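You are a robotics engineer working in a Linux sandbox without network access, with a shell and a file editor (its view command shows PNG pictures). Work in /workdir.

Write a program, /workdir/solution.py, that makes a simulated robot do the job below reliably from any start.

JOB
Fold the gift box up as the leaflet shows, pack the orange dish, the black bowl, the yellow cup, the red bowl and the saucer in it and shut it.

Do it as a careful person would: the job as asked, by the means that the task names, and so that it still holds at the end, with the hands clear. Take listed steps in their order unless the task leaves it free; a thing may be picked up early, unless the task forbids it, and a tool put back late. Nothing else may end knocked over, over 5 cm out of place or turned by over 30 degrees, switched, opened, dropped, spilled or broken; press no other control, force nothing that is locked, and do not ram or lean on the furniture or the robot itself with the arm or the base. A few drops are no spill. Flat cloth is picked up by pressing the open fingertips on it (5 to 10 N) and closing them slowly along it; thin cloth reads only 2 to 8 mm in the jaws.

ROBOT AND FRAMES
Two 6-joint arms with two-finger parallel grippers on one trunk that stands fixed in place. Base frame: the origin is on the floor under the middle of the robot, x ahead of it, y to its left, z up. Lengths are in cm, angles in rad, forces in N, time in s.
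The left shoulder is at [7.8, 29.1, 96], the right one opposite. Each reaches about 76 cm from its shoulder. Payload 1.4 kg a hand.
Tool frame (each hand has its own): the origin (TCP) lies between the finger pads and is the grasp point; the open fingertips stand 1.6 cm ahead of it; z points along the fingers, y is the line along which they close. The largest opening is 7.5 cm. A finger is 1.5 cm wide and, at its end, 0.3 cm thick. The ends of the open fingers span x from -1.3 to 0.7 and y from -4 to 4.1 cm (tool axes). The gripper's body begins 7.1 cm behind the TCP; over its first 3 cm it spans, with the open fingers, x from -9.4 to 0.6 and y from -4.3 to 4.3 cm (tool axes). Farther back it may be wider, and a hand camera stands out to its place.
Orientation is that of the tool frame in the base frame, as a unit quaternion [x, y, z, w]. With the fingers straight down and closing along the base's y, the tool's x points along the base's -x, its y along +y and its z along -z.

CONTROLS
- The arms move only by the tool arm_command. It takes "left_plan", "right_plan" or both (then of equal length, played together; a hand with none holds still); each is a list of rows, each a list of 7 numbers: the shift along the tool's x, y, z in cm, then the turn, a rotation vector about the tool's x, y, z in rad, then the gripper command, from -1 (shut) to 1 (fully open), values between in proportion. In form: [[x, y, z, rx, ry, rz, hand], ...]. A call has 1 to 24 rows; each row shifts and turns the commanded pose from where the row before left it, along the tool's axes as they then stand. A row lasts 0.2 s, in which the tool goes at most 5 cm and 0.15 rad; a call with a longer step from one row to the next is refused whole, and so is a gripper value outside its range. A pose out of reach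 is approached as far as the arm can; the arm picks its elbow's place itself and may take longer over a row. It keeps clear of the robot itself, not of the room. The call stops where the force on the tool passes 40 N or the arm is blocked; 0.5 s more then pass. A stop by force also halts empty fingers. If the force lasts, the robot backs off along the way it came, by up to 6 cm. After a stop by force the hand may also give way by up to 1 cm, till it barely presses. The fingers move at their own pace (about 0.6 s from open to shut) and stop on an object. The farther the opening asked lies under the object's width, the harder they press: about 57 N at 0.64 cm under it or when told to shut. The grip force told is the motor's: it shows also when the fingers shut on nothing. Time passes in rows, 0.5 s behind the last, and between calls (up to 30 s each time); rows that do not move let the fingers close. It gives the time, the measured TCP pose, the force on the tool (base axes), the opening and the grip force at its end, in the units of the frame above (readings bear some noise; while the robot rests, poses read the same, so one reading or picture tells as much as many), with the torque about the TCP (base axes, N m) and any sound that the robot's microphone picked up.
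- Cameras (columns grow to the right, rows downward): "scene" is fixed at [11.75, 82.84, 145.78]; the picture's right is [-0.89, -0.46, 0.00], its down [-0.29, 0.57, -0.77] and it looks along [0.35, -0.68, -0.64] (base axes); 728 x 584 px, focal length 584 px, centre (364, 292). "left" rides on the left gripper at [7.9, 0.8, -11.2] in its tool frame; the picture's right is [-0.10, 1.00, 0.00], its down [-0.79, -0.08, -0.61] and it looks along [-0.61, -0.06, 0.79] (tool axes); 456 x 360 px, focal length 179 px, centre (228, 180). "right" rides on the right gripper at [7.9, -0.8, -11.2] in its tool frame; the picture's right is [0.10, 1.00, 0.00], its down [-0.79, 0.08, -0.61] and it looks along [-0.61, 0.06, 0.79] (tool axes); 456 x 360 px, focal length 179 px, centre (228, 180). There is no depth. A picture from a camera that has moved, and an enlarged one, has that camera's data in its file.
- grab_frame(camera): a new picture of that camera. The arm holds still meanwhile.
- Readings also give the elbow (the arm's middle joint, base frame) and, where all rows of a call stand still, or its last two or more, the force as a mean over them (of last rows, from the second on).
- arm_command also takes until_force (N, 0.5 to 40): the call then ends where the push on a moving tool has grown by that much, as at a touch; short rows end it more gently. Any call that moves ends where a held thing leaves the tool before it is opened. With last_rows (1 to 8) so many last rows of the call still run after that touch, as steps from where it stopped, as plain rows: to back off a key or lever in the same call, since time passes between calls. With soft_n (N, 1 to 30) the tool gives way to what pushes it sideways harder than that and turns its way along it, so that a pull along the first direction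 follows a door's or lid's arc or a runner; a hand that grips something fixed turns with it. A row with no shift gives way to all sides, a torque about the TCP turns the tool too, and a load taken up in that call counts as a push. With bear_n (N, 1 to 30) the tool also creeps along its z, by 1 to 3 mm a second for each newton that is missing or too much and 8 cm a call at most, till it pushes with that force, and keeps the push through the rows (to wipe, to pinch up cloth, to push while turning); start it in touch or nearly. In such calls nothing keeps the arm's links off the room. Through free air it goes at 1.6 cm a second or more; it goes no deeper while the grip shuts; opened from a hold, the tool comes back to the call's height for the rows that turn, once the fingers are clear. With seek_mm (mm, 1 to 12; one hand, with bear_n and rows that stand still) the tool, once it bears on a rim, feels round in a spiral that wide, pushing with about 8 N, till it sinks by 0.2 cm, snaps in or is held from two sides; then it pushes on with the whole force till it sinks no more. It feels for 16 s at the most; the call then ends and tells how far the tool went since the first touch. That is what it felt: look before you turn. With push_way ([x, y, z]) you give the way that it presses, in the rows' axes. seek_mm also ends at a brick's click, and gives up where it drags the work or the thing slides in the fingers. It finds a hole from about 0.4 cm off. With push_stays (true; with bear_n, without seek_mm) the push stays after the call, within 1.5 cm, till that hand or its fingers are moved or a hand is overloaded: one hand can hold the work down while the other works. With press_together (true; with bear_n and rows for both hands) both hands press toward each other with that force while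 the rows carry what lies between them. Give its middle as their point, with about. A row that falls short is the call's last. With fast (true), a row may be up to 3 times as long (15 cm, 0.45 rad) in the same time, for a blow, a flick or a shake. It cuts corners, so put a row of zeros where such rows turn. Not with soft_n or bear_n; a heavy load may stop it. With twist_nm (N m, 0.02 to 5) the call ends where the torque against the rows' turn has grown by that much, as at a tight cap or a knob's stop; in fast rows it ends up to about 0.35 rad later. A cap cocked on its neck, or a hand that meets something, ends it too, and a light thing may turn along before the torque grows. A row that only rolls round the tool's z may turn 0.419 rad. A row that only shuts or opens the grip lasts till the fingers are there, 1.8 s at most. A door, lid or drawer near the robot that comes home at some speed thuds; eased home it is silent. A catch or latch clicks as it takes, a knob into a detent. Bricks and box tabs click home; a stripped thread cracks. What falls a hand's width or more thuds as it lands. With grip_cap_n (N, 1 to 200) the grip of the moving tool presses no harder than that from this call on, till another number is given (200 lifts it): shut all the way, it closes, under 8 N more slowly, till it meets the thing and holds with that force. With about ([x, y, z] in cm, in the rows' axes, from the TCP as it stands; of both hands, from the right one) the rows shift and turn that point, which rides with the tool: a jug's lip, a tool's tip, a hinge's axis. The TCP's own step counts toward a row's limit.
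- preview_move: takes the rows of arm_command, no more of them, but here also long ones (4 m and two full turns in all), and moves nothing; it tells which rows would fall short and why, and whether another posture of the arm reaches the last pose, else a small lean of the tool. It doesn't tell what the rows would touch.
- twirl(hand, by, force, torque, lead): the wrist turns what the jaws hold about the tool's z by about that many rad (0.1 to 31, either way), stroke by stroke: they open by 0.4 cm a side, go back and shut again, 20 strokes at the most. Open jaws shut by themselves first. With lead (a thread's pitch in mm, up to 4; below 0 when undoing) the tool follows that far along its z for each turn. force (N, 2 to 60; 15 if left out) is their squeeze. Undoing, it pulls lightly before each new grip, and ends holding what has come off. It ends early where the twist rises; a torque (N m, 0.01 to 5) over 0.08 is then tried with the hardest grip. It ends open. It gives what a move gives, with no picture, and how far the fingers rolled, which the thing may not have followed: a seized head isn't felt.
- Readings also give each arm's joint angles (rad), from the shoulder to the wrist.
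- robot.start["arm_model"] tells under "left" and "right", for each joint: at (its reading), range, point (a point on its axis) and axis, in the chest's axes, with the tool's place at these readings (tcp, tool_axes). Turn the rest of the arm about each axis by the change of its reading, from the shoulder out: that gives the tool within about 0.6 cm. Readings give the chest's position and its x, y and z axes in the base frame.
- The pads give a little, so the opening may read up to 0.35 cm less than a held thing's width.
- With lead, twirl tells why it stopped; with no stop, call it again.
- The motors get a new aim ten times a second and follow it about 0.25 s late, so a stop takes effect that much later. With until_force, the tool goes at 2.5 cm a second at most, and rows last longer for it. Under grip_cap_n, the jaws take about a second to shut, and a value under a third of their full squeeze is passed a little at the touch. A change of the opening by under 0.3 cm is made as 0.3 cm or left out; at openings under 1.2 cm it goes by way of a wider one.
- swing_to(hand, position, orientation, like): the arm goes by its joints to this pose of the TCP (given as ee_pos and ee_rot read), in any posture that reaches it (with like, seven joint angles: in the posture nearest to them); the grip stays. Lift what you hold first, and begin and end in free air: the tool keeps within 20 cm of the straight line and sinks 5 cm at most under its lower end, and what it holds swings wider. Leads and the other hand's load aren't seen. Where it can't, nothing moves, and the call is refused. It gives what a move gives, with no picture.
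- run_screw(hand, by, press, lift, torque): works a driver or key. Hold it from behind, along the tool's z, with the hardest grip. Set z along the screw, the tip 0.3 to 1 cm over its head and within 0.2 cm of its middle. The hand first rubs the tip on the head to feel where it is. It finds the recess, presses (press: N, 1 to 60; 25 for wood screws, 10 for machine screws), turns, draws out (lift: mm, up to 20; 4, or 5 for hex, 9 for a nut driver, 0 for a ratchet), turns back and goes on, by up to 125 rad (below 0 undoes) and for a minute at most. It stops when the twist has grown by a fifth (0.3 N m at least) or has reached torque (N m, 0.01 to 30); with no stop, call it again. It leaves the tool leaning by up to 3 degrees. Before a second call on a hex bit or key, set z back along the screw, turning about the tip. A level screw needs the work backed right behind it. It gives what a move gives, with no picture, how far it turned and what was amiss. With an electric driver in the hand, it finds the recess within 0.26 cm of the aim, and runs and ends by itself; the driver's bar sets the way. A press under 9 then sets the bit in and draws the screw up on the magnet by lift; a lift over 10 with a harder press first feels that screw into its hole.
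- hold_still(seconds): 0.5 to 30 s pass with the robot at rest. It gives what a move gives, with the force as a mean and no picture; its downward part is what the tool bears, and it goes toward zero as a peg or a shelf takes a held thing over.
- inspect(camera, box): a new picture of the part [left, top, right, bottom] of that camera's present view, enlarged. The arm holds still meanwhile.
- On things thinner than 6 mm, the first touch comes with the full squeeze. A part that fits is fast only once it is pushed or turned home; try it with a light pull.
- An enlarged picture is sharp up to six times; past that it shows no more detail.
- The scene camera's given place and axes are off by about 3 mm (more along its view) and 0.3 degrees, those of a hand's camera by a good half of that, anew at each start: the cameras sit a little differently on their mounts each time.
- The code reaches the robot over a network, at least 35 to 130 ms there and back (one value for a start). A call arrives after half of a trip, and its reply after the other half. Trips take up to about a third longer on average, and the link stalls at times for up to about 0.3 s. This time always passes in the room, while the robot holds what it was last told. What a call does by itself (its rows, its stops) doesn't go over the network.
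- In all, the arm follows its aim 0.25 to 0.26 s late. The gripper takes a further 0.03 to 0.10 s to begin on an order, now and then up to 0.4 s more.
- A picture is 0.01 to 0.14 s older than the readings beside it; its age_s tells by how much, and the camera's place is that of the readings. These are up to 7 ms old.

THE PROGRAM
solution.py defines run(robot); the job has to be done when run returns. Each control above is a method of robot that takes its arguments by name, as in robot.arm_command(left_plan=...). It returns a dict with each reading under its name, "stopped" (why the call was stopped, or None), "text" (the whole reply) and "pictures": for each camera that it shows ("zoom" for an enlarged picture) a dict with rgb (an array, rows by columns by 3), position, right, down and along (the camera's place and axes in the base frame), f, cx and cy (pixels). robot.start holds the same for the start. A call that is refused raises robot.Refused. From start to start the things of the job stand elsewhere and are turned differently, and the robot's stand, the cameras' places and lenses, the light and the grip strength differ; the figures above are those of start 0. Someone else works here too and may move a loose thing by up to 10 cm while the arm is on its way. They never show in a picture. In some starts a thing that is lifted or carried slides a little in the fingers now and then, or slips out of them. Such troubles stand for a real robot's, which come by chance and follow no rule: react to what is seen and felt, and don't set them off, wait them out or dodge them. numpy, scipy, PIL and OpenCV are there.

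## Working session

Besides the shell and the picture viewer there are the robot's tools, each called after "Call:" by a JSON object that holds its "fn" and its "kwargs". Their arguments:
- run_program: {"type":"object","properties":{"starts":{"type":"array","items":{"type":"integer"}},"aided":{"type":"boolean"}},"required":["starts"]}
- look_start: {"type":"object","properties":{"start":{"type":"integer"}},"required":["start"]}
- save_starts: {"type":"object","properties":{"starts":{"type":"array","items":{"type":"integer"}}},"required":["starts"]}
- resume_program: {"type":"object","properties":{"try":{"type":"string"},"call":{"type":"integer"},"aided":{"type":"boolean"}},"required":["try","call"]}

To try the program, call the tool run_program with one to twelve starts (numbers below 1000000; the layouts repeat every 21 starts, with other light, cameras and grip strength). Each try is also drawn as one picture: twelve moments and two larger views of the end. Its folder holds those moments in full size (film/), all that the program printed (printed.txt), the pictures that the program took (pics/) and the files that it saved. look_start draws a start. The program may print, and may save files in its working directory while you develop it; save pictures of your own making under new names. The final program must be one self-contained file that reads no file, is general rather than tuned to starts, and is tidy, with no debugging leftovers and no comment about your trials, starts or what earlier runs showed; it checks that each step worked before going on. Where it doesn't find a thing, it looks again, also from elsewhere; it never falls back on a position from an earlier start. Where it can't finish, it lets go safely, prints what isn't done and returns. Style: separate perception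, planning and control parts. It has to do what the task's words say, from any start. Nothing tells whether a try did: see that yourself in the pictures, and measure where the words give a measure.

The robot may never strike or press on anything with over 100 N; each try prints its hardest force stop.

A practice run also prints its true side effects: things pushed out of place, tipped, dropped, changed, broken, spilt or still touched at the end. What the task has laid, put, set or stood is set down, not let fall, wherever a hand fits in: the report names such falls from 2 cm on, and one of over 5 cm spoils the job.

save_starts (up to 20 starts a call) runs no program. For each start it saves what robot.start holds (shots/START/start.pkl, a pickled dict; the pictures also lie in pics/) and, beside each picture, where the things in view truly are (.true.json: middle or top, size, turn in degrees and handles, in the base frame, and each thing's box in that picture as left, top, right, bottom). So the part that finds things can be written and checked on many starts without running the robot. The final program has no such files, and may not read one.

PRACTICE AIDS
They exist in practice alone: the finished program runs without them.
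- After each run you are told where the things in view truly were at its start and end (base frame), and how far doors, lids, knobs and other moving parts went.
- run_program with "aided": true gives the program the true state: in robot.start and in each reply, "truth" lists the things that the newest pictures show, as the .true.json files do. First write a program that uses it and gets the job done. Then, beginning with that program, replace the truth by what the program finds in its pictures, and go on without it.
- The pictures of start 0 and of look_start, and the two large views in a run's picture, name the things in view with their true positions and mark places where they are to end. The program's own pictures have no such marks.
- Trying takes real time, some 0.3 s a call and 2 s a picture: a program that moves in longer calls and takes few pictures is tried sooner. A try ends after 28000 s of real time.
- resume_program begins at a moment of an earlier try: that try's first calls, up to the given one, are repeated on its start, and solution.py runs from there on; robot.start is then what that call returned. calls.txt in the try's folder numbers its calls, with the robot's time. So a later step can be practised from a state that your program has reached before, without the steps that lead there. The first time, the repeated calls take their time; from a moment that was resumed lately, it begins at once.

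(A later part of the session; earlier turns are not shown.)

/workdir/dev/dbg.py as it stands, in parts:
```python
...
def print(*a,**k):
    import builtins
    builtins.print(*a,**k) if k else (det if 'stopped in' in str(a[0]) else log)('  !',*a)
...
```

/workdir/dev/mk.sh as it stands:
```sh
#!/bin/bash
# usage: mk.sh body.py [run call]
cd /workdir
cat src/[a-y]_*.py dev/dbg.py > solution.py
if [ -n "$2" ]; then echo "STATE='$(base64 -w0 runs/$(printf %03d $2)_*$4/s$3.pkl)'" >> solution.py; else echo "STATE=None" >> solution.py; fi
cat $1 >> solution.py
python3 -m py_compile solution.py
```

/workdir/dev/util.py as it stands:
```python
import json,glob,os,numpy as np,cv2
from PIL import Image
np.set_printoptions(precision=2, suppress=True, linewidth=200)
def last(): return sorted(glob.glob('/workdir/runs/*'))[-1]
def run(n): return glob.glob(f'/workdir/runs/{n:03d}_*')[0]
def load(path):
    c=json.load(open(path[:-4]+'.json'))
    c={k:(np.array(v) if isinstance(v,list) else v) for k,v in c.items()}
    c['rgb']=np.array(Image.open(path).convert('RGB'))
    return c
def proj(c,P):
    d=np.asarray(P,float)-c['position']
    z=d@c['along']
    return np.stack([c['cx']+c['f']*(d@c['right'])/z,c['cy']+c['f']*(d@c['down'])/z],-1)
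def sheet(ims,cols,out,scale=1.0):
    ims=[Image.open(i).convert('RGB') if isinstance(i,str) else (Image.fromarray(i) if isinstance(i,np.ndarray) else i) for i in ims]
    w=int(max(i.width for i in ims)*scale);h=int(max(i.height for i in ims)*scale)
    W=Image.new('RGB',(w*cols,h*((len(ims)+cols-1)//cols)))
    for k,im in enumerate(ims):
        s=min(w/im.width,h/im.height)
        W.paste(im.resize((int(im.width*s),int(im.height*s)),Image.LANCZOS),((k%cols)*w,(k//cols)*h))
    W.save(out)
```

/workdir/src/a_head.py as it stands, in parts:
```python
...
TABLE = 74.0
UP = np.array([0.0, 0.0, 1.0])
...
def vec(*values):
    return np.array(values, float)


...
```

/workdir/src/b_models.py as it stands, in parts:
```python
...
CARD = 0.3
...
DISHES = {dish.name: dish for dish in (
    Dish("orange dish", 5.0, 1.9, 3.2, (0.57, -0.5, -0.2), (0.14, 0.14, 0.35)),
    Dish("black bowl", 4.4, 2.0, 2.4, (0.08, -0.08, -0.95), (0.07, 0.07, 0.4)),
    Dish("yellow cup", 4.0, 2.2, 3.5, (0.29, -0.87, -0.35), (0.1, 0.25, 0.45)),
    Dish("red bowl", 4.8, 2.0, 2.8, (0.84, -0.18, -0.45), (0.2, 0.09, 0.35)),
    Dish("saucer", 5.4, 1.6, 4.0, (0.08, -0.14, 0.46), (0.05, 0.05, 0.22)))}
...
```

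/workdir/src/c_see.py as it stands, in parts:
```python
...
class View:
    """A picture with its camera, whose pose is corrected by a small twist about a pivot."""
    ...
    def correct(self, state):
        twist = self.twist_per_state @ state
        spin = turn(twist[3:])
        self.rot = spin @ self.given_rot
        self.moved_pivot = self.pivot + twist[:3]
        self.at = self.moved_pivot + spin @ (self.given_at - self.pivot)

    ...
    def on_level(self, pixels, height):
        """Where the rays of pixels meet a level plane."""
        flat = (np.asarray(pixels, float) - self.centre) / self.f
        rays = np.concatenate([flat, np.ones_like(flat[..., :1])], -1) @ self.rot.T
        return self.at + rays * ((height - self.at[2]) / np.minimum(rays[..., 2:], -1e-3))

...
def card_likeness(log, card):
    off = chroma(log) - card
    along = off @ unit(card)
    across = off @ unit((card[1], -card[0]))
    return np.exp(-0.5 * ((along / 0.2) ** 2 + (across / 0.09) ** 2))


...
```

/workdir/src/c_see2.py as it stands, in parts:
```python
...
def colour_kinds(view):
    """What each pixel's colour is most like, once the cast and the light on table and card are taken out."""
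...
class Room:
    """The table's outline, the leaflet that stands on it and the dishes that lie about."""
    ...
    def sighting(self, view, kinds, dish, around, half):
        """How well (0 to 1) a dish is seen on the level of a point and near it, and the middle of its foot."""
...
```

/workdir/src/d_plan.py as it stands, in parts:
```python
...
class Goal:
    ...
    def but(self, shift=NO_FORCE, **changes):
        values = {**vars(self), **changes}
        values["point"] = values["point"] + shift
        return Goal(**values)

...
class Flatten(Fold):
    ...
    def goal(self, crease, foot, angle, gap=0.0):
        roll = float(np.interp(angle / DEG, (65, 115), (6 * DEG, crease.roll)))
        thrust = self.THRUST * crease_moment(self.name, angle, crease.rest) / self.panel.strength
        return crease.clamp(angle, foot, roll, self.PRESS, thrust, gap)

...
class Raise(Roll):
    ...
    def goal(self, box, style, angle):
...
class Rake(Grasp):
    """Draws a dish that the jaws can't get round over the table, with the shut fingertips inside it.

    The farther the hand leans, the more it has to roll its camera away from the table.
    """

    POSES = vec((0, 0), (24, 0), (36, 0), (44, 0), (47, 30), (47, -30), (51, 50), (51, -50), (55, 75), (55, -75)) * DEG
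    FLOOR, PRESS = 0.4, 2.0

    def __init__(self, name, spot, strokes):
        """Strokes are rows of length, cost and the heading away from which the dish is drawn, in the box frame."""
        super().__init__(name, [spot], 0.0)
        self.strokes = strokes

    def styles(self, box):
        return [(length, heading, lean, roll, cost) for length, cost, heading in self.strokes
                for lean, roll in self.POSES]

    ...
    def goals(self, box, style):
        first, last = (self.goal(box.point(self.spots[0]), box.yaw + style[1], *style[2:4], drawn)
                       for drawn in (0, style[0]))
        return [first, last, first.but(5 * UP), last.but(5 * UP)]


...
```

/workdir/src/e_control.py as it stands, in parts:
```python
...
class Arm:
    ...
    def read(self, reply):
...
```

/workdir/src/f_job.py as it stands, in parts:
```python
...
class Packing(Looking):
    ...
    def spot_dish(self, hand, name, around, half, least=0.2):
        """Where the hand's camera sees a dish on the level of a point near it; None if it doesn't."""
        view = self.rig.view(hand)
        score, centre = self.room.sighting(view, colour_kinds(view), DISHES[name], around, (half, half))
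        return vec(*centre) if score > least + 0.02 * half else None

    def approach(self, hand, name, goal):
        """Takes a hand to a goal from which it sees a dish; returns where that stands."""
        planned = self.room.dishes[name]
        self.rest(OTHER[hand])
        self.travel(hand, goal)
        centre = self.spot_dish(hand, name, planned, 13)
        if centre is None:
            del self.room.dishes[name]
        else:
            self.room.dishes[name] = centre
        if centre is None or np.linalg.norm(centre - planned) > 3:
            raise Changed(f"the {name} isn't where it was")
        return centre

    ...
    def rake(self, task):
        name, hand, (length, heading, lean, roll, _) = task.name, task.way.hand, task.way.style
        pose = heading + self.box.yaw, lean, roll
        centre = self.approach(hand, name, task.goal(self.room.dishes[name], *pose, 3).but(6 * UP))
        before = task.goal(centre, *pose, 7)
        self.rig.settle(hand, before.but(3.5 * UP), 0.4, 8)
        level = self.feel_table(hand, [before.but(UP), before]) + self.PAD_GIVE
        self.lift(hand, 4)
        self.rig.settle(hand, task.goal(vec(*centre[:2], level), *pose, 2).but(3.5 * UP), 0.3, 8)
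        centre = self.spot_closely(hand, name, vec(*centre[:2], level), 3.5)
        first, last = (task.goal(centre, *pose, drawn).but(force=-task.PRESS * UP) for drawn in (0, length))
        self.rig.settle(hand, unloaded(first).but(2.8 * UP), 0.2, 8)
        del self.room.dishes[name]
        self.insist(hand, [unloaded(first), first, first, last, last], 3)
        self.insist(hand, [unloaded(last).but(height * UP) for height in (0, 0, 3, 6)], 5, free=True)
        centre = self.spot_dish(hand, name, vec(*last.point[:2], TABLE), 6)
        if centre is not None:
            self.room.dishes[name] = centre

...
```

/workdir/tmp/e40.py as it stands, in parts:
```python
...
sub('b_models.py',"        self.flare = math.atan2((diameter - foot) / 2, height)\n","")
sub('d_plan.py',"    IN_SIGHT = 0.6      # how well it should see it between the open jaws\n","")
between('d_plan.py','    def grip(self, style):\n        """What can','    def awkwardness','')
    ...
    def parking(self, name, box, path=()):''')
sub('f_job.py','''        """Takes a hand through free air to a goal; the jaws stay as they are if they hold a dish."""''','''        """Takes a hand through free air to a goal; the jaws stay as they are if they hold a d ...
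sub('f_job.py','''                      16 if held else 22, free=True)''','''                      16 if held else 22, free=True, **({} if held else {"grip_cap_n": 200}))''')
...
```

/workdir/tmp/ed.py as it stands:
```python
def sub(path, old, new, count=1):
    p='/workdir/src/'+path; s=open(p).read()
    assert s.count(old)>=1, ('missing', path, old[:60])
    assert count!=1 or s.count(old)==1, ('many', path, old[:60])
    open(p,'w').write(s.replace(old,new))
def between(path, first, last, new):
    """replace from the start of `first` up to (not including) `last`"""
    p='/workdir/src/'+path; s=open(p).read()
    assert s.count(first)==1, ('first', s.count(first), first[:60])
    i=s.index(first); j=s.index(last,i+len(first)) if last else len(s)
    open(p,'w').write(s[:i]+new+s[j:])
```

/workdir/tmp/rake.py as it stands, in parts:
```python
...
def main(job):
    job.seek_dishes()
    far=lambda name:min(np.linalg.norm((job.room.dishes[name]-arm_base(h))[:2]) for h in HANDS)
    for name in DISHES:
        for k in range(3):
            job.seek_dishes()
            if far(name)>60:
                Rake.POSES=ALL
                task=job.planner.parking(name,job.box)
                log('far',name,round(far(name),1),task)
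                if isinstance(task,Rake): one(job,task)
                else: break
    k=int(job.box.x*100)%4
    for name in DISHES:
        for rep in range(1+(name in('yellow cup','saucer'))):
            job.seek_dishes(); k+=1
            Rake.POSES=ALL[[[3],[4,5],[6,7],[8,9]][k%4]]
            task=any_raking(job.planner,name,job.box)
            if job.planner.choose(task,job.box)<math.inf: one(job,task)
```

```bash
cd /workdir && grep -h "spot black\|spot yellow" runs/093_start{116,118,15,20}/detail.txt | cut -c1-100; python3 - <<'E'
import sys,glob,re
sys.path.insert(0,'dev')
from util import *
ims=[]
for s in (116,118,15,20):
    for l in open(f'runs/093_start{s}/detail.txt'):
        m=re.match(r' (\d+) spot (black bowl|yellow cup) (\S+)',l)
        if m and float(m[3])<0.47: ims.append(f'runs/093_start{s}/o{int(m[1]):04d}.jpg')
print(ims)
sheet(ims[:12],4,'tmp/s.png',0.42)
E
sed -n '1,/^class Room/p' src/c_see2.py
```

```text
 3 spot black bowl 0.40 [ 73.2 -34.7  74. ] ([72.3, -36.2, 75.0], 0)
 10 spot black bowl 0.27 [ 73.  -37.2  74. ] ([72.3, -36.2, 75.0], 0)
 17 spot black bowl 0.40 [ 73.6 -35.4  74. ] ([72.3, -36.2, 75.0], 0)
 57 spot black bowl 0.36 [ 73.8 -35.5  74. ] ([72.3, -36.2, 75.0], 0)
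 63 spot yellow cup 0.69 [ 60.9 -35.3  74. ] ([60.5, -34.8, 75.1], 0)
 68 spot yellow cup 0.68 [ 61.3 -34.9  74. ] ([60.5, -34.8, 75.1], 0)
 72 spot yellow cup 0.84 [ 55.1 -38.5  74. ] ([54.9, -37.9, 75.1], 0)
 74 spot yellow cup 0.77 [ 55.2 -38.5  74. ] ([54.9, -37.9, 75.1], 0)
 80 spot yellow cup 0.67 [ 54.7 -38.4  74.1] ([54.9, -37.9, 75.1], 0)
 85 spot yellow cup 0.78 [ 53.4 -39.9  74. ] ([52.5, -39.3, 75.8], 83)
 3 spot yellow cup 0.74 [ 72.4 -30.7  74. ] ([72.0, -30.0, 75.1], 0)
 8 spot yellow cup 0.75 [ 71.9 -30.6  74.3] ([72.0, -30.0, 75.1], 0)
 15 spot yellow cup 0.82 [ 59.7 -30.6  74. ] ([59.6, -30.1, 75.1], 0)
 33 spot black bowl 0.45 [ 32.3 -31.9  74. ] ([31.0, -29.6, 75.0], 0)
 41 spot yellow cup 0.72 [ 59.8 -30.3  74. ] ([59.6, -30.1, 75.1], 0)
 46 spot yellow cup 0.68 [ 59.9 -29.9  74.1] ([59.6, -30.1, 75.1], 0)
 51 spot yellow cup 0.83 [ 54.6 -34.9  74. ] ([54.5, -34.6, 75.1], 0)
 53 spot yellow cup 0.79 [ 54.6 -34.4  74. ] ([54.5, -34.6, 75.1], 0)
 59 spot yellow cup 0.64 [ 54.4 -34.3  74. ] ([54.5, -34.6, 75.1], 0)
 64 spot yellow cup 0.84 [ 47.7 -32.4  74. ] ([47.8, -32.7, 75.1], 0)
 3 spot black bowl 0.51 [ 73.8 -36.3  74. ] ([72.3, -35.3, 75.0], 0)
 10 spot black bowl 0.02 [ 73.2 -35.9  74.4] ([72.3, -35.3, 75.0], 0)
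 13 spot black bowl 0.54 [ 73.7 -35.1  74. ] ([72.3, -35.3, 75.0], 0)
 19 spot black bowl 0.68 [ 72.6 -35.6  74.4] ([72.3, -35.3, 75.0], 0)
 26 spot black bowl 0.44 [ 61.  -35.5  74. ] ([60.1, -35.3, 75.0], 0)
 43 spot black bowl 0.41 [ 61.4 -34.8  74. ] ([60.1, -35.3, 75.0], 0)
 49 spot yellow cup 0.75 [ 45.3 -39.   74. ] ([44.6, -38.6, 75.1], 0)
 54 spot yellow cup 0.59 [ 44.5 -39.8  74.3] ([44.6, -38.6, 75.1], 0)
 59 spot yellow cup 0.77 [ 41.1 -45.1  74. ] ([40.6, -44.8, 75.1], 0)
 62 spot yellow cup 0.89 [ 40.7 -45.1  74. ] ([40.6, -44.8, 75.1], 0)
 67 spot yellow cup 0.60 [ 40.5 -44.7  74. ] ([40.6, -44.8, 75.1], 0)
 71 spot yellow cup 0.91 [ 39.8 -38.3  74. ] ([39.8, -38.1, 75.1], 0)
 30 spot black bowl 0.65 [ 34.3 -36.1  74. ] ([34.2, -36.4, 75.0], 0)
 36 spot black bowl 0.80 [ 34.1 -36.3  74. ] ([34.2, -36.4, 75.0], 0)
 42 spot black bowl 0.36 [ 32.5 -43.   74. ] ([32.5, -43.2, 75.0], 0)
 45 spot yellow cup 0.80 [ 52.2 -46.9  74. ] ([52.1, -46.9, 75.1], 0)
 51 spot yellow cup 0.25 [ 51.1 -46.2  74.2] ([52.1, -46.9, 75.1], 0)
 54 spot yellow cup 0.74 [ 52.7 -46.7  74. ] ([52.1, -46.9, 75.1], 0)
 61 spot yellow cup 0.71 [ 52.2 -46.9  74.2] ([52.1, -46.9, 75.1], 0)
 67 spot yellow cup 0.84 [ 46.1 -50.4  74. ] ([45.8, -50.3, 75.1], 0)
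['runs/093_start116/o0003.jpg', 'runs/093_start116/o0010.jpg', 'runs/093_start116/o0017.jpg', 'runs/093_start116/o0057.jpg', 'runs/093_start118/o0033.jpg', 'runs/093_start15/o0010.jpg', 'runs/093_start15/o0026.jpg', 'runs/093_start15/o0043.jpg', 'runs/093_start20/o0042.jpg', 'runs/093_start20/o0051.jpg']


# ======================================================================================
# Perception: the table, the leaflet and the dishes
# ======================================================================================

COLOURS = {"table": ((-0.08, -0.22, 0), (0.045, 0.045, 0.4)), "card": ((0.22, -0.35, 0.07), (0.06, 0.06, 0.4)),
           "shaded card": ((0.32, -0.5, -0.6), (0.035, 0.05, 0.25)),
           **{name: (dish.colour, dish.spread) for name, dish in DISHES.items()}}
KINDS = list(COLOURS)
KIND_COLOUR, KIND_SPREAD = np.array(list(COLOURS.values()), np.float32).swapaxes(0, 1)


def colour_kinds(view):
    """What each pixel's colour is most like, once the cast and the light on table and card are taken out."""
    colour = np.dstack([chroma(view.log), view.log.mean(2)])
    spots = view.on_level(np.dstack(np.meshgrid(*map(np.arange, view.hidden.shape[::-1]))), TABLE)
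    ground = (view.hidden == 0) & (np.abs(spots[..., 0] - 45) < 28) & (np.abs(spots[..., 1]) < 58)
    for tolerance in (0.16, 0.1, 0.08):
        off = colour[..., None, :2] - KIND_COLOUR[:2, :2]
        distance = np.linalg.norm(off, axis=-1)
        alike = ground[..., None] & (distance < tolerance)
        if alike.sum() > 500:
            colour[..., :2] -= np.median(off[alike], 0)
    weight = alike.any(-1).astype(np.float32)
    overall = np.average(colour[..., 2], weights=weight + 1e-6)
    light, weight = (cv2.GaussianBlur(image, (0, 0), 14) for image in (weight * colour[..., 2], weight))
    colour[..., 2] -= (light + 0.02 * overall) / (weight + 0.02)
    misfit = (((colour[..., None, :] - KIND_COLOUR) / KIND_SPREAD) ** 2).sum(-1) + 2 * np.log(KIND_SPREAD).sum(1)
    return misfit.argmin(-1).astype(np.int16)


def level_grid(middle, half, step):
    xs, ys = (np.arange(middle[k] - half[k], middle[k] + half[k], step) for k in (0, 1))
    return np.dstack(np.broadcast_arrays(xs[:, None], ys, middle[2]))


def kinds_on_grid(view, kinds, grid):
    """The kind that the picture shows at each point of a grid; -1 where it shows none."""
    seen = view.shows(grid.reshape(-1, 3)).reshape(grid.shape[:2])
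    return np.where(seen, cv2.remap(kinds, view.project(grid)[0].astype(np.float32), None, cv2.INTER_NEAREST), -1)


def centroid(pixels):
    moments = cv2.moments(cv2.convexHull(pixels.astype(np.float32)))
    return vec(moments["m10"], moments["m01"]) / max(moments["m00"], 1e-6)


def centred(view, pixels, dish, centre):
    """Moves a dish's foot on its level till the dish covers the pixels of its colour."""
    for _ in range(3):
        halo = cv2.convexHull(view.project(centre + dish.points * vec(1.25, 1.25, 1))[0].astype(np.float32))
        blob = pixels[inside(halo[:, 0], pixels)]
        if len(blob) > 20 and view.shows(centre + dish.points).all():
            found, modelled = view.on_level([centroid(blob), centroid(view.project(centre + dish.points)[0])],
                                            centre[2] + dish.height)
            centre = centre + found - modelled
    return centre


def outlined(view, dish, centre):
    """The part of a dish's outline along which the picture has an edge."""
    pixels, depth = view.project(centre + dish.points)
    normals = arm_plane(np.arange(32) * math.pi / 16)[0][:, :2]
    reach = int(np.clip(round(0.3 * view.f / depth.mean()), 1, 6)) + 1
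    outline = pixels[(pixels @ normals.T).argmax(0)]
    log = view.sample(view.log, outline[:, None] + np.arange(-reach, reach + 1)[:, None] * normals[:, None])
    step = log[:, 2:] - log[:, :-2]
    return float(((np.abs(step.mean(2)) + np.linalg.norm(chroma(step), axis=2)).max(1) > 0.22).mean())


class Room:
```

View /workdir/tmp/s.png

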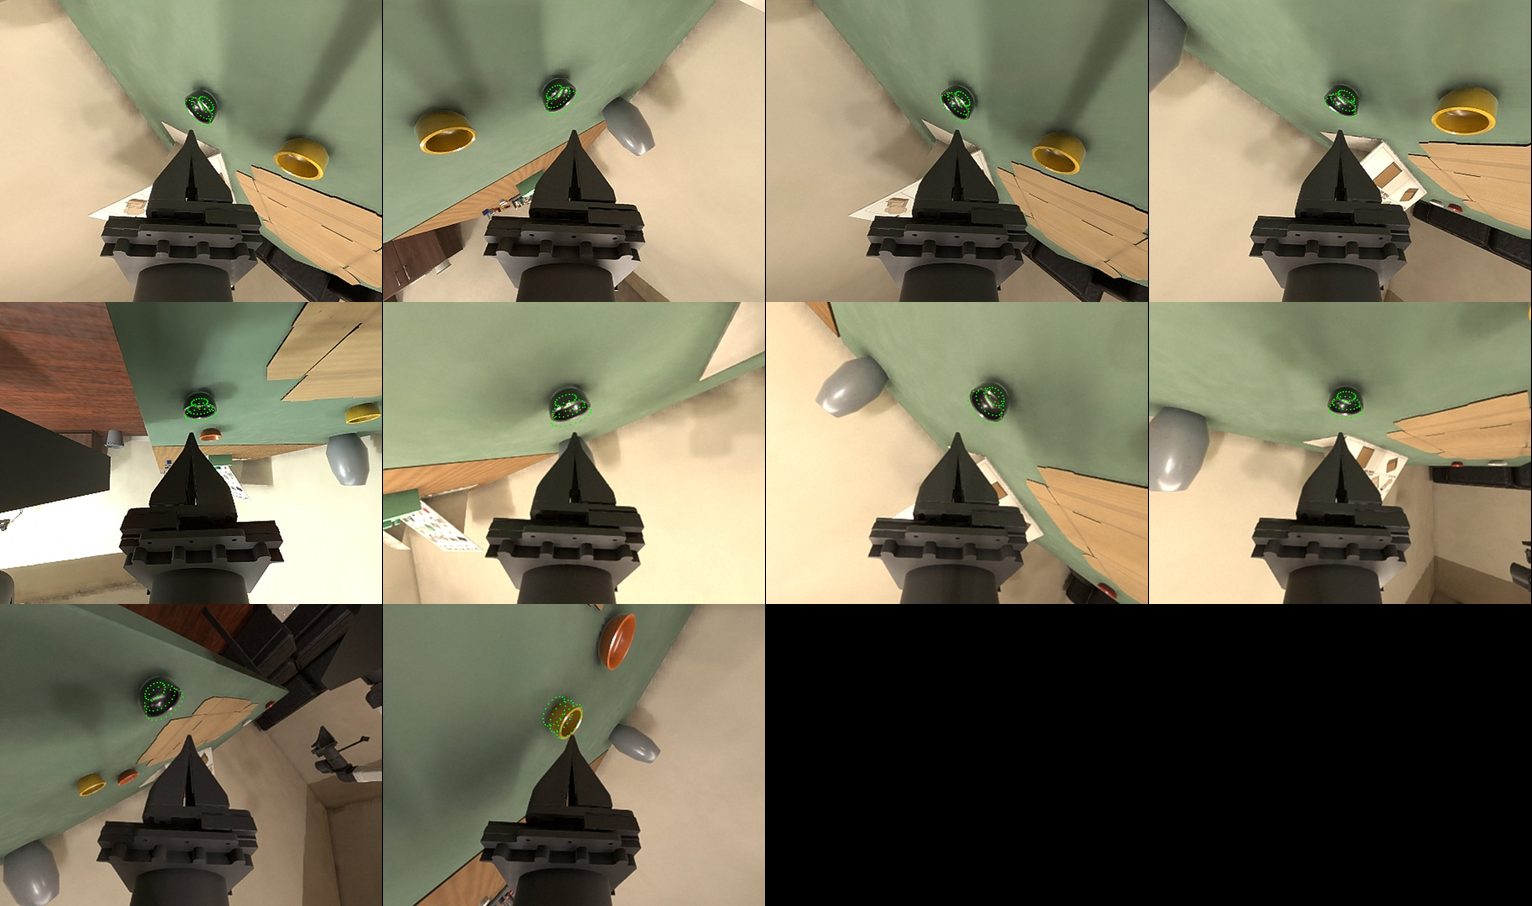

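```bash
cd /workdir/tmp && cat > e41.py <<'E'
from ed import *
sub('f_job.py','''        centre = self.spot_dish(hand, name, planned, 13)
        if centre is None:
            del self.room.dishes[name]''','''        centre = self.spot_dish(hand, name, planned, 13)
        if centre is None:
            centre = self.spot_dish(hand, name, planned, 3)
        if centre is None:
            del self.room.dishes[name]''')
sub('f_job.py',"task.goal(self.room.dishes[name], *pose, 3).but(6 * UP))","task.goal(self.room.dishes[name], *pose, 1).but(task.OVER * UP))")
sub('f_job.py',"task.goal(vec(*centre[:2], level), *pose, 2).but(3.5 * UP), 0.3, 8)","task.goal(vec(*centre[:2], level), *pose).but(task.OVER * UP), 0.4, 8)")
sub('f_job.py',"for height in (0, 0, 3, 6)], 5, free=True)\n        centre","for height in (0, 0, 3, task.OVER)], 5, free=True)\n        centre")
sub('d_plan.py',"    FLOOR, PRESS = 0.4, 2.0\n","    FLOOR, PRESS = 0.4, 2.0\n    OVER = 9.0          # from lower down, the camera sees a dish edge on\n")
sub('d_plan.py',"first.but(5 * UP), last.but(5 * UP)]","first.but(self.OVER * UP), last.but(self.OVER * UP)]")
E
python3 e41.py; cd ..; sed -i "s/for rep in range(1+(name in('yellow cup','saucer'))):/for rep in range({'black bowl':3,'yellow cup':2}.get(name,0)):/; s/\[\[3\],\[4,5\],\[6,7\],\[8,9\]\]\[k%4\]/[[3],[4,5],[6,7],[1,2]][k%4]/" tmp/rake.py; dev/mk.sh tmp/rake.py
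cat > tmp/lidchk.py <<'E'
import sys,glob,json
exec(''.join(open(p).read() for p in sorted(glob.glob('/workdir/src/[a-y]_*.py'))))
sys.path.insert(0,'/workdir/dev')
from util import load
room=Room(); room.outline=np.array([[1,0,-90],[-1,0,15],[0,1,-70],[0,-1,-70.]])
for d in sorted(glob.glob('/workdir/runs/09[02]_start*')):
    ps=sorted(glob.glob(d+'/pics/*.png'),key=lambda p:int(p.split('/')[-1].split('_')[0]))
    p=[p for p in ps if 'left' in p or 'right' in p][-1]
    pic=load(p); v=View(pic,pic['position'],np.zeros((6,1))); v.correct(np.zeros(1))
    k=colour_kinds(v)
    c=np.argwhere(cv2.erode(np.uint8(card_likeness(v.log,v.card)>0.4),np.ones((7,7)))>0)
    n,lab,st,cen=cv2.connectedComponentsWithStats(cv2.erode(np.uint8((k==1)|(k==2)),np.ones((5,5))))
    pts=v.on_level(cen[1:],TABLE+3); ok=(np.linalg.norm(pts-vec(42,-4,77),axis=1)<25)
    mid=pts[np.argmax(st[1:,4]*ok)]; mid[2]=TABLE+CARD
    print(d[-3:],mid[:2].round(),[round(room.sighting(v,k,dish,mid,(11,11))[0],2) for dish in DISHES.values()])
E
python3 tmp/lidchk.py
```

```text
100 [37. -7.] [np.float64(0.0), np.float64(0.0), np.float64(0.01), np.float64(0.0), np.float64(0.0)]
101 [40.  2.] [np.float64(0.0), np.float64(0.0), np.float64(0.01), np.float64(0.0), np.float64(0.0)]
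102 [42.  3.] [np.float64(0.0), np.float64(0.0), np.float64(0.0), np.float64(0.0), np.float64(0.0)]
103 [43.  1.] [np.float64(0.0), np.float64(0.0), np.float64(0.0), np.float64(0.0), np.float64(0.0)]
104 [41.  3.] [np.float64(0.0), np.float64(0.0), np.float64(0.0), np.float64(0.0), np.float64(0.0)]
105 [46.  1.] [np.float64(0.0), np.float64(0.0), np.float64(0.0), np.float64(0.0), np.float64(0.01)]
106 [39.  2.] [np.float64(0.0), np.float64(0.0), np.float64(0.0), np.float64(0.0), np.float64(0.0)]
107 [38. -1.] [np.float64(0.0), np.float64(0.0), np.float64(0.0), np.float64(0.0), np.float64(0.0)]
108 [42.  1.] [np.float64(0.0), np.float64(0.0), np.float64(0.0), np.float64(0.0), np.float64(0.0)]
109 [39. -3.] [np.float64(0.0), np.float64(0.0), np.float64(0.0), np.float64(0.0), np.float64(0.0)]
110 [34.  6.] [np.float64(0.0), np.float64(0.0), np.float64(0.0), np.float64(0.0), np.float64(0.0)]
111 [42.  0.] [np.float64(0.0), np.float64(0.0), np.float64(0.0), np.float64(0.0), np.float64(0.0)]
112 [44.  2.] [np.float64(0.01), np.float64(0.0), np.float64(0.01), np.float64(0.0), np.float64(0.01)]
113 [42.  2.] [np.float64(0.0), np.float64(0.01), np.float64(0.01), np.float64(0.0), np.float64(0.0)]
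114 [40. -2.] [np.float64(0.0), np.float64(0.0), np.float64(0.0), np.float64(0.0), np.float64(0.0)]
115 [37. -7.] [np.float64(0.0), np.float64(0.0), np.float64(0.0), np.float64(0.0), np.float64(0.0)]
116 [71. 18.] [np.float64(0.0), np.float64(0.0), np.float64(0.0), np.float64(0.0), np.float64(0.98)]
117 [36. -1.] [np.float64(0.79), np.float64(0.0), np.float64(0.18), np.float64(0.95), np.float64(0.99)]
118 [38. -2.] [np.float64(0.95), np.float64(0.72), np.float64(0.0), np.float64(0.0), np.float64(0.02)]
119 [36.  2.] [np.float64(0.0), np.float64(0.0), np.float64(0.03), np.float64(0.0), np.float64(0.0)]
120 [46.  1.] [np.float64(0.0), np.float64(0.0), np.float64(0.0), np.float64(0.0), np.float64(0.0)]
121 [36. -4.] [np.float64(0.0), np.float64(0.0), np.float64(0.01), np.float64(0.0), np.float64(0.0)]
129 [42.  3.] [np.float64(0.0), np.float64(0.0), np.float64(0.01), np.float64(0.0), np.float64(0.0)]
132 [41.  2.] [np.float64(0.0), np.float64(0.0), np.float64(0.0), np.float64(0.0), np.float64(0.0)]
```

Call:
{"fn": "run_program", "kwargs": {"starts": [116,15,7], "aided": true}}

```text
start 116: the program ran to its end; ended at 185 s after 94 calls; force stops 0; side effects: none; picture: runs/094_start116/film.png
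truly, at the start (base frame, cm): gift box middle [51.8, -9.2, 74.1], turned 19.0 degrees; orange dish middle [48.4, -34.7, 74.9], turned 5.0 degrees; gift box inside top [51.7, -9.0, 74.3], turned 19.0 degrees; black bowl middle [72.3, -36.2, 75.0], turned 138.0 degrees; yellow cup middle [60.5, -34.8, 75.1], turned 158.0 degrees; red bowl middle [57.8, 27.0, 75.0], turned 52.0 degrees; saucer middle [75.0, 30.9, 74.8], turned 150.0 degrees; gift box left lid wing middle [35.5, 8.8, 74.1], turned to 0.0 degrees (shut 90.0, open 0.0); gift box lid middle [44.8, 11.6, 74.1], turned to 0.0 degrees (shut 90.0, open 0.0); gift box left back ear middle [38.1, -2.0, 74.1], turned to 0.0 degrees (shut 90.0, open 0.0); gift box lid flap middle [41.5, 21.3, 74.1], turned to 0.0 degrees (shut 90.0, open 0.0); gift box back wall middle [48.2, 1.5, 74.1], turned to -0.0 degrees (shut 90.0, open 0.0); gift box right lid wing middle [53.9, 15.0, 74.1], turned to 0.0 degrees (shut 90.0, open 0.0); gift box left side middle [41.6, -12.6, 74.1], turned to -0.0 degrees (shut 90.0, open 0.0); gift box right back ear middle [58.4, 4.9, 74.1], turned to 0.0 degrees (shut 90.0, open 0.0); gift box right side middle [62.0, -5.7, 74.1], turned to -0.0 degrees (shut 90.0, open 0.0)
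truly, at the end (base frame, cm): gift box middle [51.8, -9.2, 74.1], turned 19.0 degrees; orange dish middle [48.4, -34.7, 74.9], turned 5.0 degrees; gift box inside top [51.7, -9.0, 74.3], turned 19.0 degrees; black bowl middle [44.2, -44.6, 75.0], turned 140.0 degrees; yellow cup middle [50.7, -43.5, 75.1], turned 159.0 degrees; red bowl middle [57.8, 27.0, 75.0], turned 52.0 degrees; saucer middle [63.5, 33.9, 74.8], turned 149.0 degrees; gift box inner wall middle [57.2, -25.2, 74.1], turned to -0.0 degrees (shut 90.0, open 0.0); gift box left front ear middle [45.3, -23.2, 74.1], turned to -0.0 degrees (shut 90.0, open 0.0); gift box wall top middle [56.3, -22.5, 74.1], turned to -0.0 degrees (shut 90.0, open 0.0); gift box front wall middle [55.4, -19.8, 74.1], turned to -0.0 degrees (shut 90.0, open 0.0); gift box right front ear middle [65.5, -16.4, 74.1], turned to -0.0 degrees (shut 90.0, open 0.0); gift box left side middle [41.6, -12.6, 74.1], turned to -0.0 degrees (shut 90.0, open 0.0); gift box lid flap middle [41.5, 21.3, 74.1], turned to 0.0 degrees (shut 90.0, open 0.0); gift box right side middle [62.0, -5.7, 74.1], turned to -0.0 degrees (shut 90.0, open 0.0); tall stoneware vase middle [92.0, -53.0, 81.5], turned -90.0 degrees
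truly, parts that move: gift box left lid wing turns from 90 (shut) to 0 (open) degrees: 0 at the start, 0 to 0 on the way, 0 at the end; gift box lid turns from 90 (shut) to 0 (open) degrees: 0 at the start, 0 to 0 on the way, 0 at the end; gift box left back ear turns from 90 (shut) to 0 (open) degrees: 0 at the start, 0 to 0 on the way, 0 at the end; gift box lid flap turns from 90 (shut) to 0 (open) degrees: 0 at the start, 0 to 0 on the way, 0 at the end; gift box back wall turns from 90 (shut) to 0 (open) degrees: -0 at the start, -0 to -0 on the way, -0 at the end; gift box right lid wing turns from 90 (shut) to 0 (open) degrees: 0 at the start, 0 to 0 on the way, 0 at the end; gift box left side turns from 90 (shut) to 0 (open) degrees: -0 at the start, -0 to -0 on the way, -0 at the end; gift box right back ear turns from 90 (shut) to 0 (open) degrees: 0 at the start, 0 to 0 on the way, 0 at the end

start 15: the program ran to its end; ended at 154 s after 77 calls; force stops 0; side effects: none; picture: runs/094_start15/film.png
truly, at the start (base frame, cm): gift box middle [49.4, -4.7, 74.1], turned 7.0 degrees; orange dish middle [45.8, -30.5, 74.9], turned -124.0 degrees; gift box inside top [49.4, -4.5, 74.3], turned 7.0 degrees; black bowl middle [72.3, -35.3, 75.0], turned 88.0 degrees; yellow cup middle [44.6, -38.6, 75.1], turned -158.0 degrees; red bowl middle [54.9, 39.7, 75.0], turned -21.0 degrees; saucer middle [42.3, 36.7, 74.8], turned -15.0 degrees; gift box left lid wing middle [37.0, 16.1, 74.1], turned to 0.0 degrees (shut 90.0, open 0.0); gift box left back ear middle [37.4, 5.0, 74.1], turned to 0.0 degrees (shut 90.0, open 0.0); gift box lid middle [46.6, 17.0, 74.1], turned to 0.0 degrees (shut 90.0, open 0.0); gift box back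 wall middle [48.0, 6.4, 74.1], turned to -0.0 degrees (shut 90.0, open 0.0); gift box left side middle [38.8, -6.1, 74.1], turned to -0.0 degrees (shut 90.0, open 0.0); gift box lid flap middle [45.3, 27.2, 74.1], turned to 0.0 degrees (shut 90.0, open 0.0); gift box right lid wing middle [56.2, 18.6, 74.1], turned to 0.0 degrees (shut 90.0, open 0.0); gift box right back ear middle [58.6, 7.7, 74.1], turned to 0.0 degrees (shut 90.0, open 0.0); gift box left front ear middle [40.2, -17.2, 74.1], turned to -0.0 degrees (shut 90.0, open 0.0)
truly, at the end (base frame, cm): gift box middle [49.4, -4.7, 74.1], turned 7.0 degrees; orange dish middle [45.8, -30.5, 74.9], turned -124.0 degrees; gift box inside top [49.4, -4.5, 74.3], turned 7.0 degrees; black bowl middle [59.0, -33.9, 75.0], turned 94.0 degrees; yellow cup middle [39.3, -37.9, 75.1], turned -140.0 degrees; red bowl middle [54.9, 39.7, 75.0], turned -21.0 degrees; saucer middle [42.3, 36.7, 74.8], turned -15.0 degrees; gift box left front ear middle [40.2, -17.2, 74.1], turned to -0.0 degrees (shut 90.0, open 0.0); gift box inner wall middle [51.5, -21.5, 74.1], turned to -0.0 degrees (shut 90.0, open 0.0); gift box wall top middle [51.2, -18.7, 74.1], turned to -0.0 degrees (shut 90.0, open 0.0); gift box front wall middle [50.8, -15.9, 74.1], turned to -0.0 degrees (shut 90.0, open 0.0); gift box left side middle [38.8, -6.1, 74.1], turned to -0.0 degrees (shut 90.0, open 0.0); gift box right front ear middle [61.4, -14.5, 74.1], turned to -0.0 degrees (shut 90.0, open 0.0); gift box lid flap middle [45.3, 27.2, 74.1], turned to 0.0 degrees (shut 90.0, open 0.0); gift box left lid wing middle [37.0, 16.1, 74.1], turned to 0.0 degrees (shut 90.0, open 0.0); gift box right side middle [60.0, -3.4, 74.1], turned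 to -0.0 degrees (shut 90.0, open 0.0)
truly, parts that move: gift box left lid wing turns from 90 (shut) to 0 (open) degrees: 0 at the start, 0 to 0 on the way, 0 at the end; gift box left back ear turns from 90 (shut) to 0 (open) degrees: 0 at the start, 0 to 0 on the way, 0 at the end; gift box lid turns from 90 (shut) to 0 (open) degrees: 0 at the start, 0 to 0 on the way, 0 at the end; gift box back wall turns from 90 (shut) to 0 (open) degrees: -0 at the start, -0 to -0 on the way, -0 at the end; gift box left side turns from 90 (shut) to 0 (open) degrees: -0 at the start, -0 to -0 on the way, -0 at the end; gift box lid flap turns from 90 (shut) to 0 (open) degrees: 0 at the start, 0 to 0 on the way, 0 at the end; gift box right lid wing turns from 90 (shut) to 0 (open) degrees: 0 at the start, 0 to 0 on the way, 0 at the end; gift box right back ear turns from 90 (shut) to 0 (open) degrees: 0 at the start, 0 to 0 on the way, 0 at the end

start 7: the program ran to its end; ended at 127 s after 70 calls; force stops 0; side effects: none; picture: runs/094_start7/film.png
truly, at the start (base frame, cm): gift box middle [47.8, -10.0, 74.1], turned -12.0 degrees; orange dish middle [39.1, -42.6, 74.9], turned -115.0 degrees; gift box inside top [47.9, -9.9, 74.3], turned -12.0 degrees; black bowl middle [55.9, -36.4, 75.0], turned 75.0 degrees; yellow cup middle [67.1, -33.5, 75.1], turned -34.0 degrees; red bowl middle [43.3, 27.8, 75.0], turned -89.0 degrees; saucer middle [57.6, 35.1, 74.8], turned 13.0 degrees; gift box left back ear middle [39.7, 3.1, 74.1], turned to 0.0 degrees (shut 90.0, open 0.0); gift box left side middle [37.4, -7.8, 74.1], turned to -0.0 degrees (shut 90.0, open 0.0); gift box left lid wing middle [43.1, 13.8, 74.1], turned to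 0.0 degrees (shut 90.0, open 0.0); gift box back wall middle [50.2, 0.9, 74.1], turned to -0.0 degrees (shut 90.0, open 0.0); gift box lid middle [52.4, 11.4, 74.1], turned to 0.0 degrees (shut 90.0, open 0.0); gift box left front ear middle [35.0, -18.8, 74.1], turned to -0.0 degrees (shut 90.0, open 0.0); gift box inner wall middle [44.3, -26.6, 74.1], turned to -0.0 degrees (shut 90.0, open 0.0); gift box lid flap middle [54.6, 21.4, 74.1], turned to 0.0 degrees (shut 90.0, open 0.0); gift box wall top middle [44.9, -23.8, 74.1], turned to -0.0 degrees (shut 90.0, open 0.0)
truly, at the end (base frame, cm): gift box middle [47.8, -10.0, 74.1], turned -12.0 degrees; orange dish middle [39.1, -42.6, 74.9], turned -115.0 degrees; gift box inside top [47.9, -9.9, 74.3], turned -12.0 degrees; black bowl middle [37.8, -34.0, 75.0], turned 74.0 degrees; yellow cup middle [55.0, -37.8, 75.1], turned -32.0 degrees; red bowl middle [43.3, 27.8, 75.0], turned -89.0 degrees; saucer middle [57.6, 35.1, 74.8], turned 13.0 degrees; gift box right front ear middle [55.9, -23.3, 74.1], turned to -0.0 degrees (shut 90.0, open 0.0); gift box inner wall middle [44.3, -26.6, 74.1], turned to -0.0 degrees (shut 90.0, open 0.0); gift box wall top middle [44.9, -23.8, 74.1], turned to -0.0 degrees (shut 90.0, open 0.0); gift box front wall middle [45.5, -21.0, 74.1], turned to -0.0 degrees (shut 90.0, open 0.0); gift box right side middle [58.3, -12.3, 74.1], turned to -0.0 degrees (shut 90.0, open 0.0); gift box left front ear middle [35.0, -18.8, 74.1], turned to -0.0 degrees (shut 90.0, open 0.0); gift box left side middle [37.4, -7.8, 74.1], turned to -0.0 degrees (shut 90.0, open 0.0); gift box right back ear middle [60.6, -1.4, 74.1], turned to 0.0 degrees (shut 90.0, open 0.0); gift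 box back wall middle [50.2, 0.9, 74.1], turned to -0.0 degrees (shut 90.0, open 0.0)
truly, parts that move: gift box left back ear turns from 90 (shut) to 0 (open) degrees: 0 at the start, 0 to 0 on the way, 0 at the end; gift box left side turns from 90 (shut) to 0 (open) degrees: -0 at the start, -0 to -0 on the way, -0 at the end; gift box left lid wing turns from 90 (shut) to 0 (open) degrees: 0 at the start, 0 to 0 on the way, 0 at the end; gift box back wall turns from 90 (shut) to 0 (open) degrees: -0 at the start, -0 to -0 on the way, -0 at the end; gift box lid turns from 90 (shut) to 0 (open) degrees: 0 at the start, 0 to 0 on the way, 0 at the end; gift box left front ear turns from 90 (shut) to 0 (open) degrees: -0 at the start, -0 to -0 on the way, -0 at the end; gift box inner wall turns from 90 (shut) to 0 (open) degrees: -0 at the start, -0 to -0 on the way, -0 at the end; gift box lid flap turns from 90 (shut) to 0 (open) degrees: 0 at the start, 0 to 0 on the way, 0 at the end
```

```bash
cd /workdir && for s in 116 15 7; do echo == $s; cut -c1-170 runs/094_start$s/log.txt | grep -v "^begin"; grep -h "spot black" runs/094_start$s/detail.txt | awk '{printf "%s:%s ",$1,$5}'; echo; done
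```

```text
== 116
far black bowl 66.8 rake the black bowl
0 black bowl r len12 head30 lean51 roll-50 [72.3, -36.2, 75.0] -> [62.0, -42.0, 75.0] tilt 0 moved 11.8 
far saucer 69.1 rake the saucer
14 saucer l len12 head345 lean51 roll50 [75.0, 30.9, 74.8] -> [63.5, 33.9, 74.8] tilt 0 moved 11.9 
29 black bowl r len7 head45 lean47 roll-30 [62.0, -42.0, 75.0] -> [57.4, -46.6, 75.0] tilt 0 moved 6.5 
42 black bowl r len7 head345 lean51 roll-50 [57.4, -46.6, 75.0] -> [50.6, -44.8, 75.0] tilt 0 moved 7.0 
56 black bowl r len7 head0 lean24 roll0 [50.6, -44.8, 75.0] -> [44.2, -44.6, 75.0] tilt 0 moved 6.4 
68 yellow cup r len7 head60 lean44 roll0 [60.5, -34.8, 75.1] -> [57.1, -40.4, 75.1] tilt 0 moved 6.6 
82 yellow cup r len7 head30 lean47 roll-30 [57.1, -40.4, 75.1] -> [50.7, -43.5, 75.1] tilt 0 moved 7.1 
end 94 t185 wall 125
3:0.66 8:0.88 14:0.61 32:0.48 38:0.69 42:0.55 44:0.50 50:0.59 56:0.49 58:0.92 63:0.87 68:0.92 
== 15
far black bowl 66.8 rake the black bowl
0 black bowl r len12 head345 lean47 roll30 [72.3, -35.3, 75.0] -> [69.4, -41.1, 75.0] tilt 0 moved 6.5 the black bowl can't be seen from close by
far black bowl 67.7 rake the black bowl
10 black bowl r len12 head0 lean51 roll-50 [69.4, -41.1, 75.0] -> [69.4, -41.1, 75.0] tilt 0 moved 0.0 the black bowl isn't where it was
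far black bowl 64.2 rake the black bowl
17 black bowl r len12 head15 lean44 roll0 [69.4, -41.1, 75.0] -> [69.4, -41.1, 75.0] tilt 0 moved 0.0 the black bowl can't be seen from close by
25 black bowl r len7 head345 lean44 roll0 [69.4, -41.1, 75.0] -> [62.7, -39.7, 75.0] tilt 0 moved 6.8 
39 black bowl r len7 head300 lean47 roll30 [62.7, -39.7, 75.0] -> [59.0, -33.9, 75.0] tilt 0 moved 6.9 
52 yellow cup r len7 head60 lean51 roll50 [44.6, -38.6, 75.1] -> [41.0, -44.1, 75.1] tilt 0 moved 6.6 
65 yellow cup r len7 head285 lean24 roll0 [41.0, -44.1, 75.1] -> [39.3, -37.9, 75.1] tilt 0 moved 6.4 
end 77 t154 wall 105
3:0.47 9:0.00 12:0.14 13:0.01 19:0.58 24:0.20 27:0.48 33:0.47 39:0.50 41:0.45 42:0.46 47:0.41 52:0.50 
== 7
far yellow cup 61.3 park the yellow cup
0 black bowl r len7 head30 lean24 roll0 [55.9, -36.4, 75.0] -> [50.3, -39.4, 75.0] tilt 0 moved 6.4 
14 black bowl r len7 head330 lean44 roll0 [50.3, -39.4, 75.0] -> [44.5, -36.0, 75.0] tilt 0 moved 6.7 
28 black bowl r len7 head345 lean47 roll-30 [44.5, -36.0, 75.0] -> [37.8, -34.0, 75.0] tilt 0 moved 7.0 
43 yellow cup r len7 head0 lean51 roll50 [67.1, -33.5, 75.1] -> [59.8, -33.2, 75.1] tilt 0 moved 7.3 
58 yellow cup r len7 head45 lean36 roll0 [59.8, -33.2, 75.1] -> [55.0, -37.8, 75.1] tilt 0 moved 6.6 
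end 70 t127 wall 86
3:0.90 8:0.91 14:0.91 16:0.44 17:0.59 22:0.48 28:0.45 30:0.49 37:0.49 43:0.45 
```

```bash
cd /workdir && cat > tmp/blk.py <<'E'
import sys,glob,json,re
exec(''.join(open(p).read() for p in sorted(glob.glob('/workdir/src/[a-y]_*.py'))))
sys.path.insert(0,'/workdir/dev')
from util import load,sheet
pal=np.array([(0,120,0),(200,150,90),(110,70,30),(255,120,0),(0,0,255),(255,255,0),(255,0,0),(255,255,255)],np.uint8)
ims=[]
for r,s,calls in ((94,15,(9,12,24,42)),(94,7,(16,28)),(93,116,(10,)),(93,15,(10,))):
    d=f'/workdir/runs/{r:03d}_start{s}'
    ps=sorted(glob.glob(d+'/pics/*.png'),key=lambda p:int(p.split('/')[-1].split('_')[0]))
    g=[int(l.split()[0]) for l in open(d+'/calls.txt') if 'grab_frame' in l or 'inspect' in l]
    m=dict(zip(g,ps[-len(g):]))
    for c in calls:
        pic=load(m[c]); v=View(pic,pic['position'],np.zeros((6,1))); v.correct(np.zeros(1))
        k=colour_kinds(v)
        o=cv2.imread(d+f'/o{c:04d}.jpg')[...,::-1]
        ims.append(np.hstack([cv2.resize(o,(456,360))[:200,130:330],v.rgb[:200,130:330],pal[k][:200,130:330]]))
sheet(ims,2,'/workdir/tmp/s.png',1.3)
E
python3 tmp/blk.py; grep "spot black" runs/094_start15/detail.txt | head -7
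```

```text
 3 spot black bowl 0.47 [ 73.4 -36.1  74. ] ([72.3, -35.3, 75.0], 0)
 9 spot black bowl 0.00 [ 76.5 -33.3  74.4] ([69.4, -41.1, 75.0], 0)
 12 spot black bowl 0.14 [ 70.6 -41.   74. ] ([69.4, -41.1, 75.0], 0)
 13 spot black bowl 0.01 [ 70.4 -40.4  74. ] ([69.4, -41.1, 75.0], 0)
 19 spot black bowl 0.58 [ 70.6 -41.6  74. ] ([69.4, -41.1, 75.0], 0)
 24 spot black bowl 0.20 [ 67.8 -41.8  74.4] ([69.4, -41.1, 75.0], 0)
 27 spot black bowl 0.48 [ 70.3 -41.7  74. ] ([69.4, -41.1, 75.0], 0)
```

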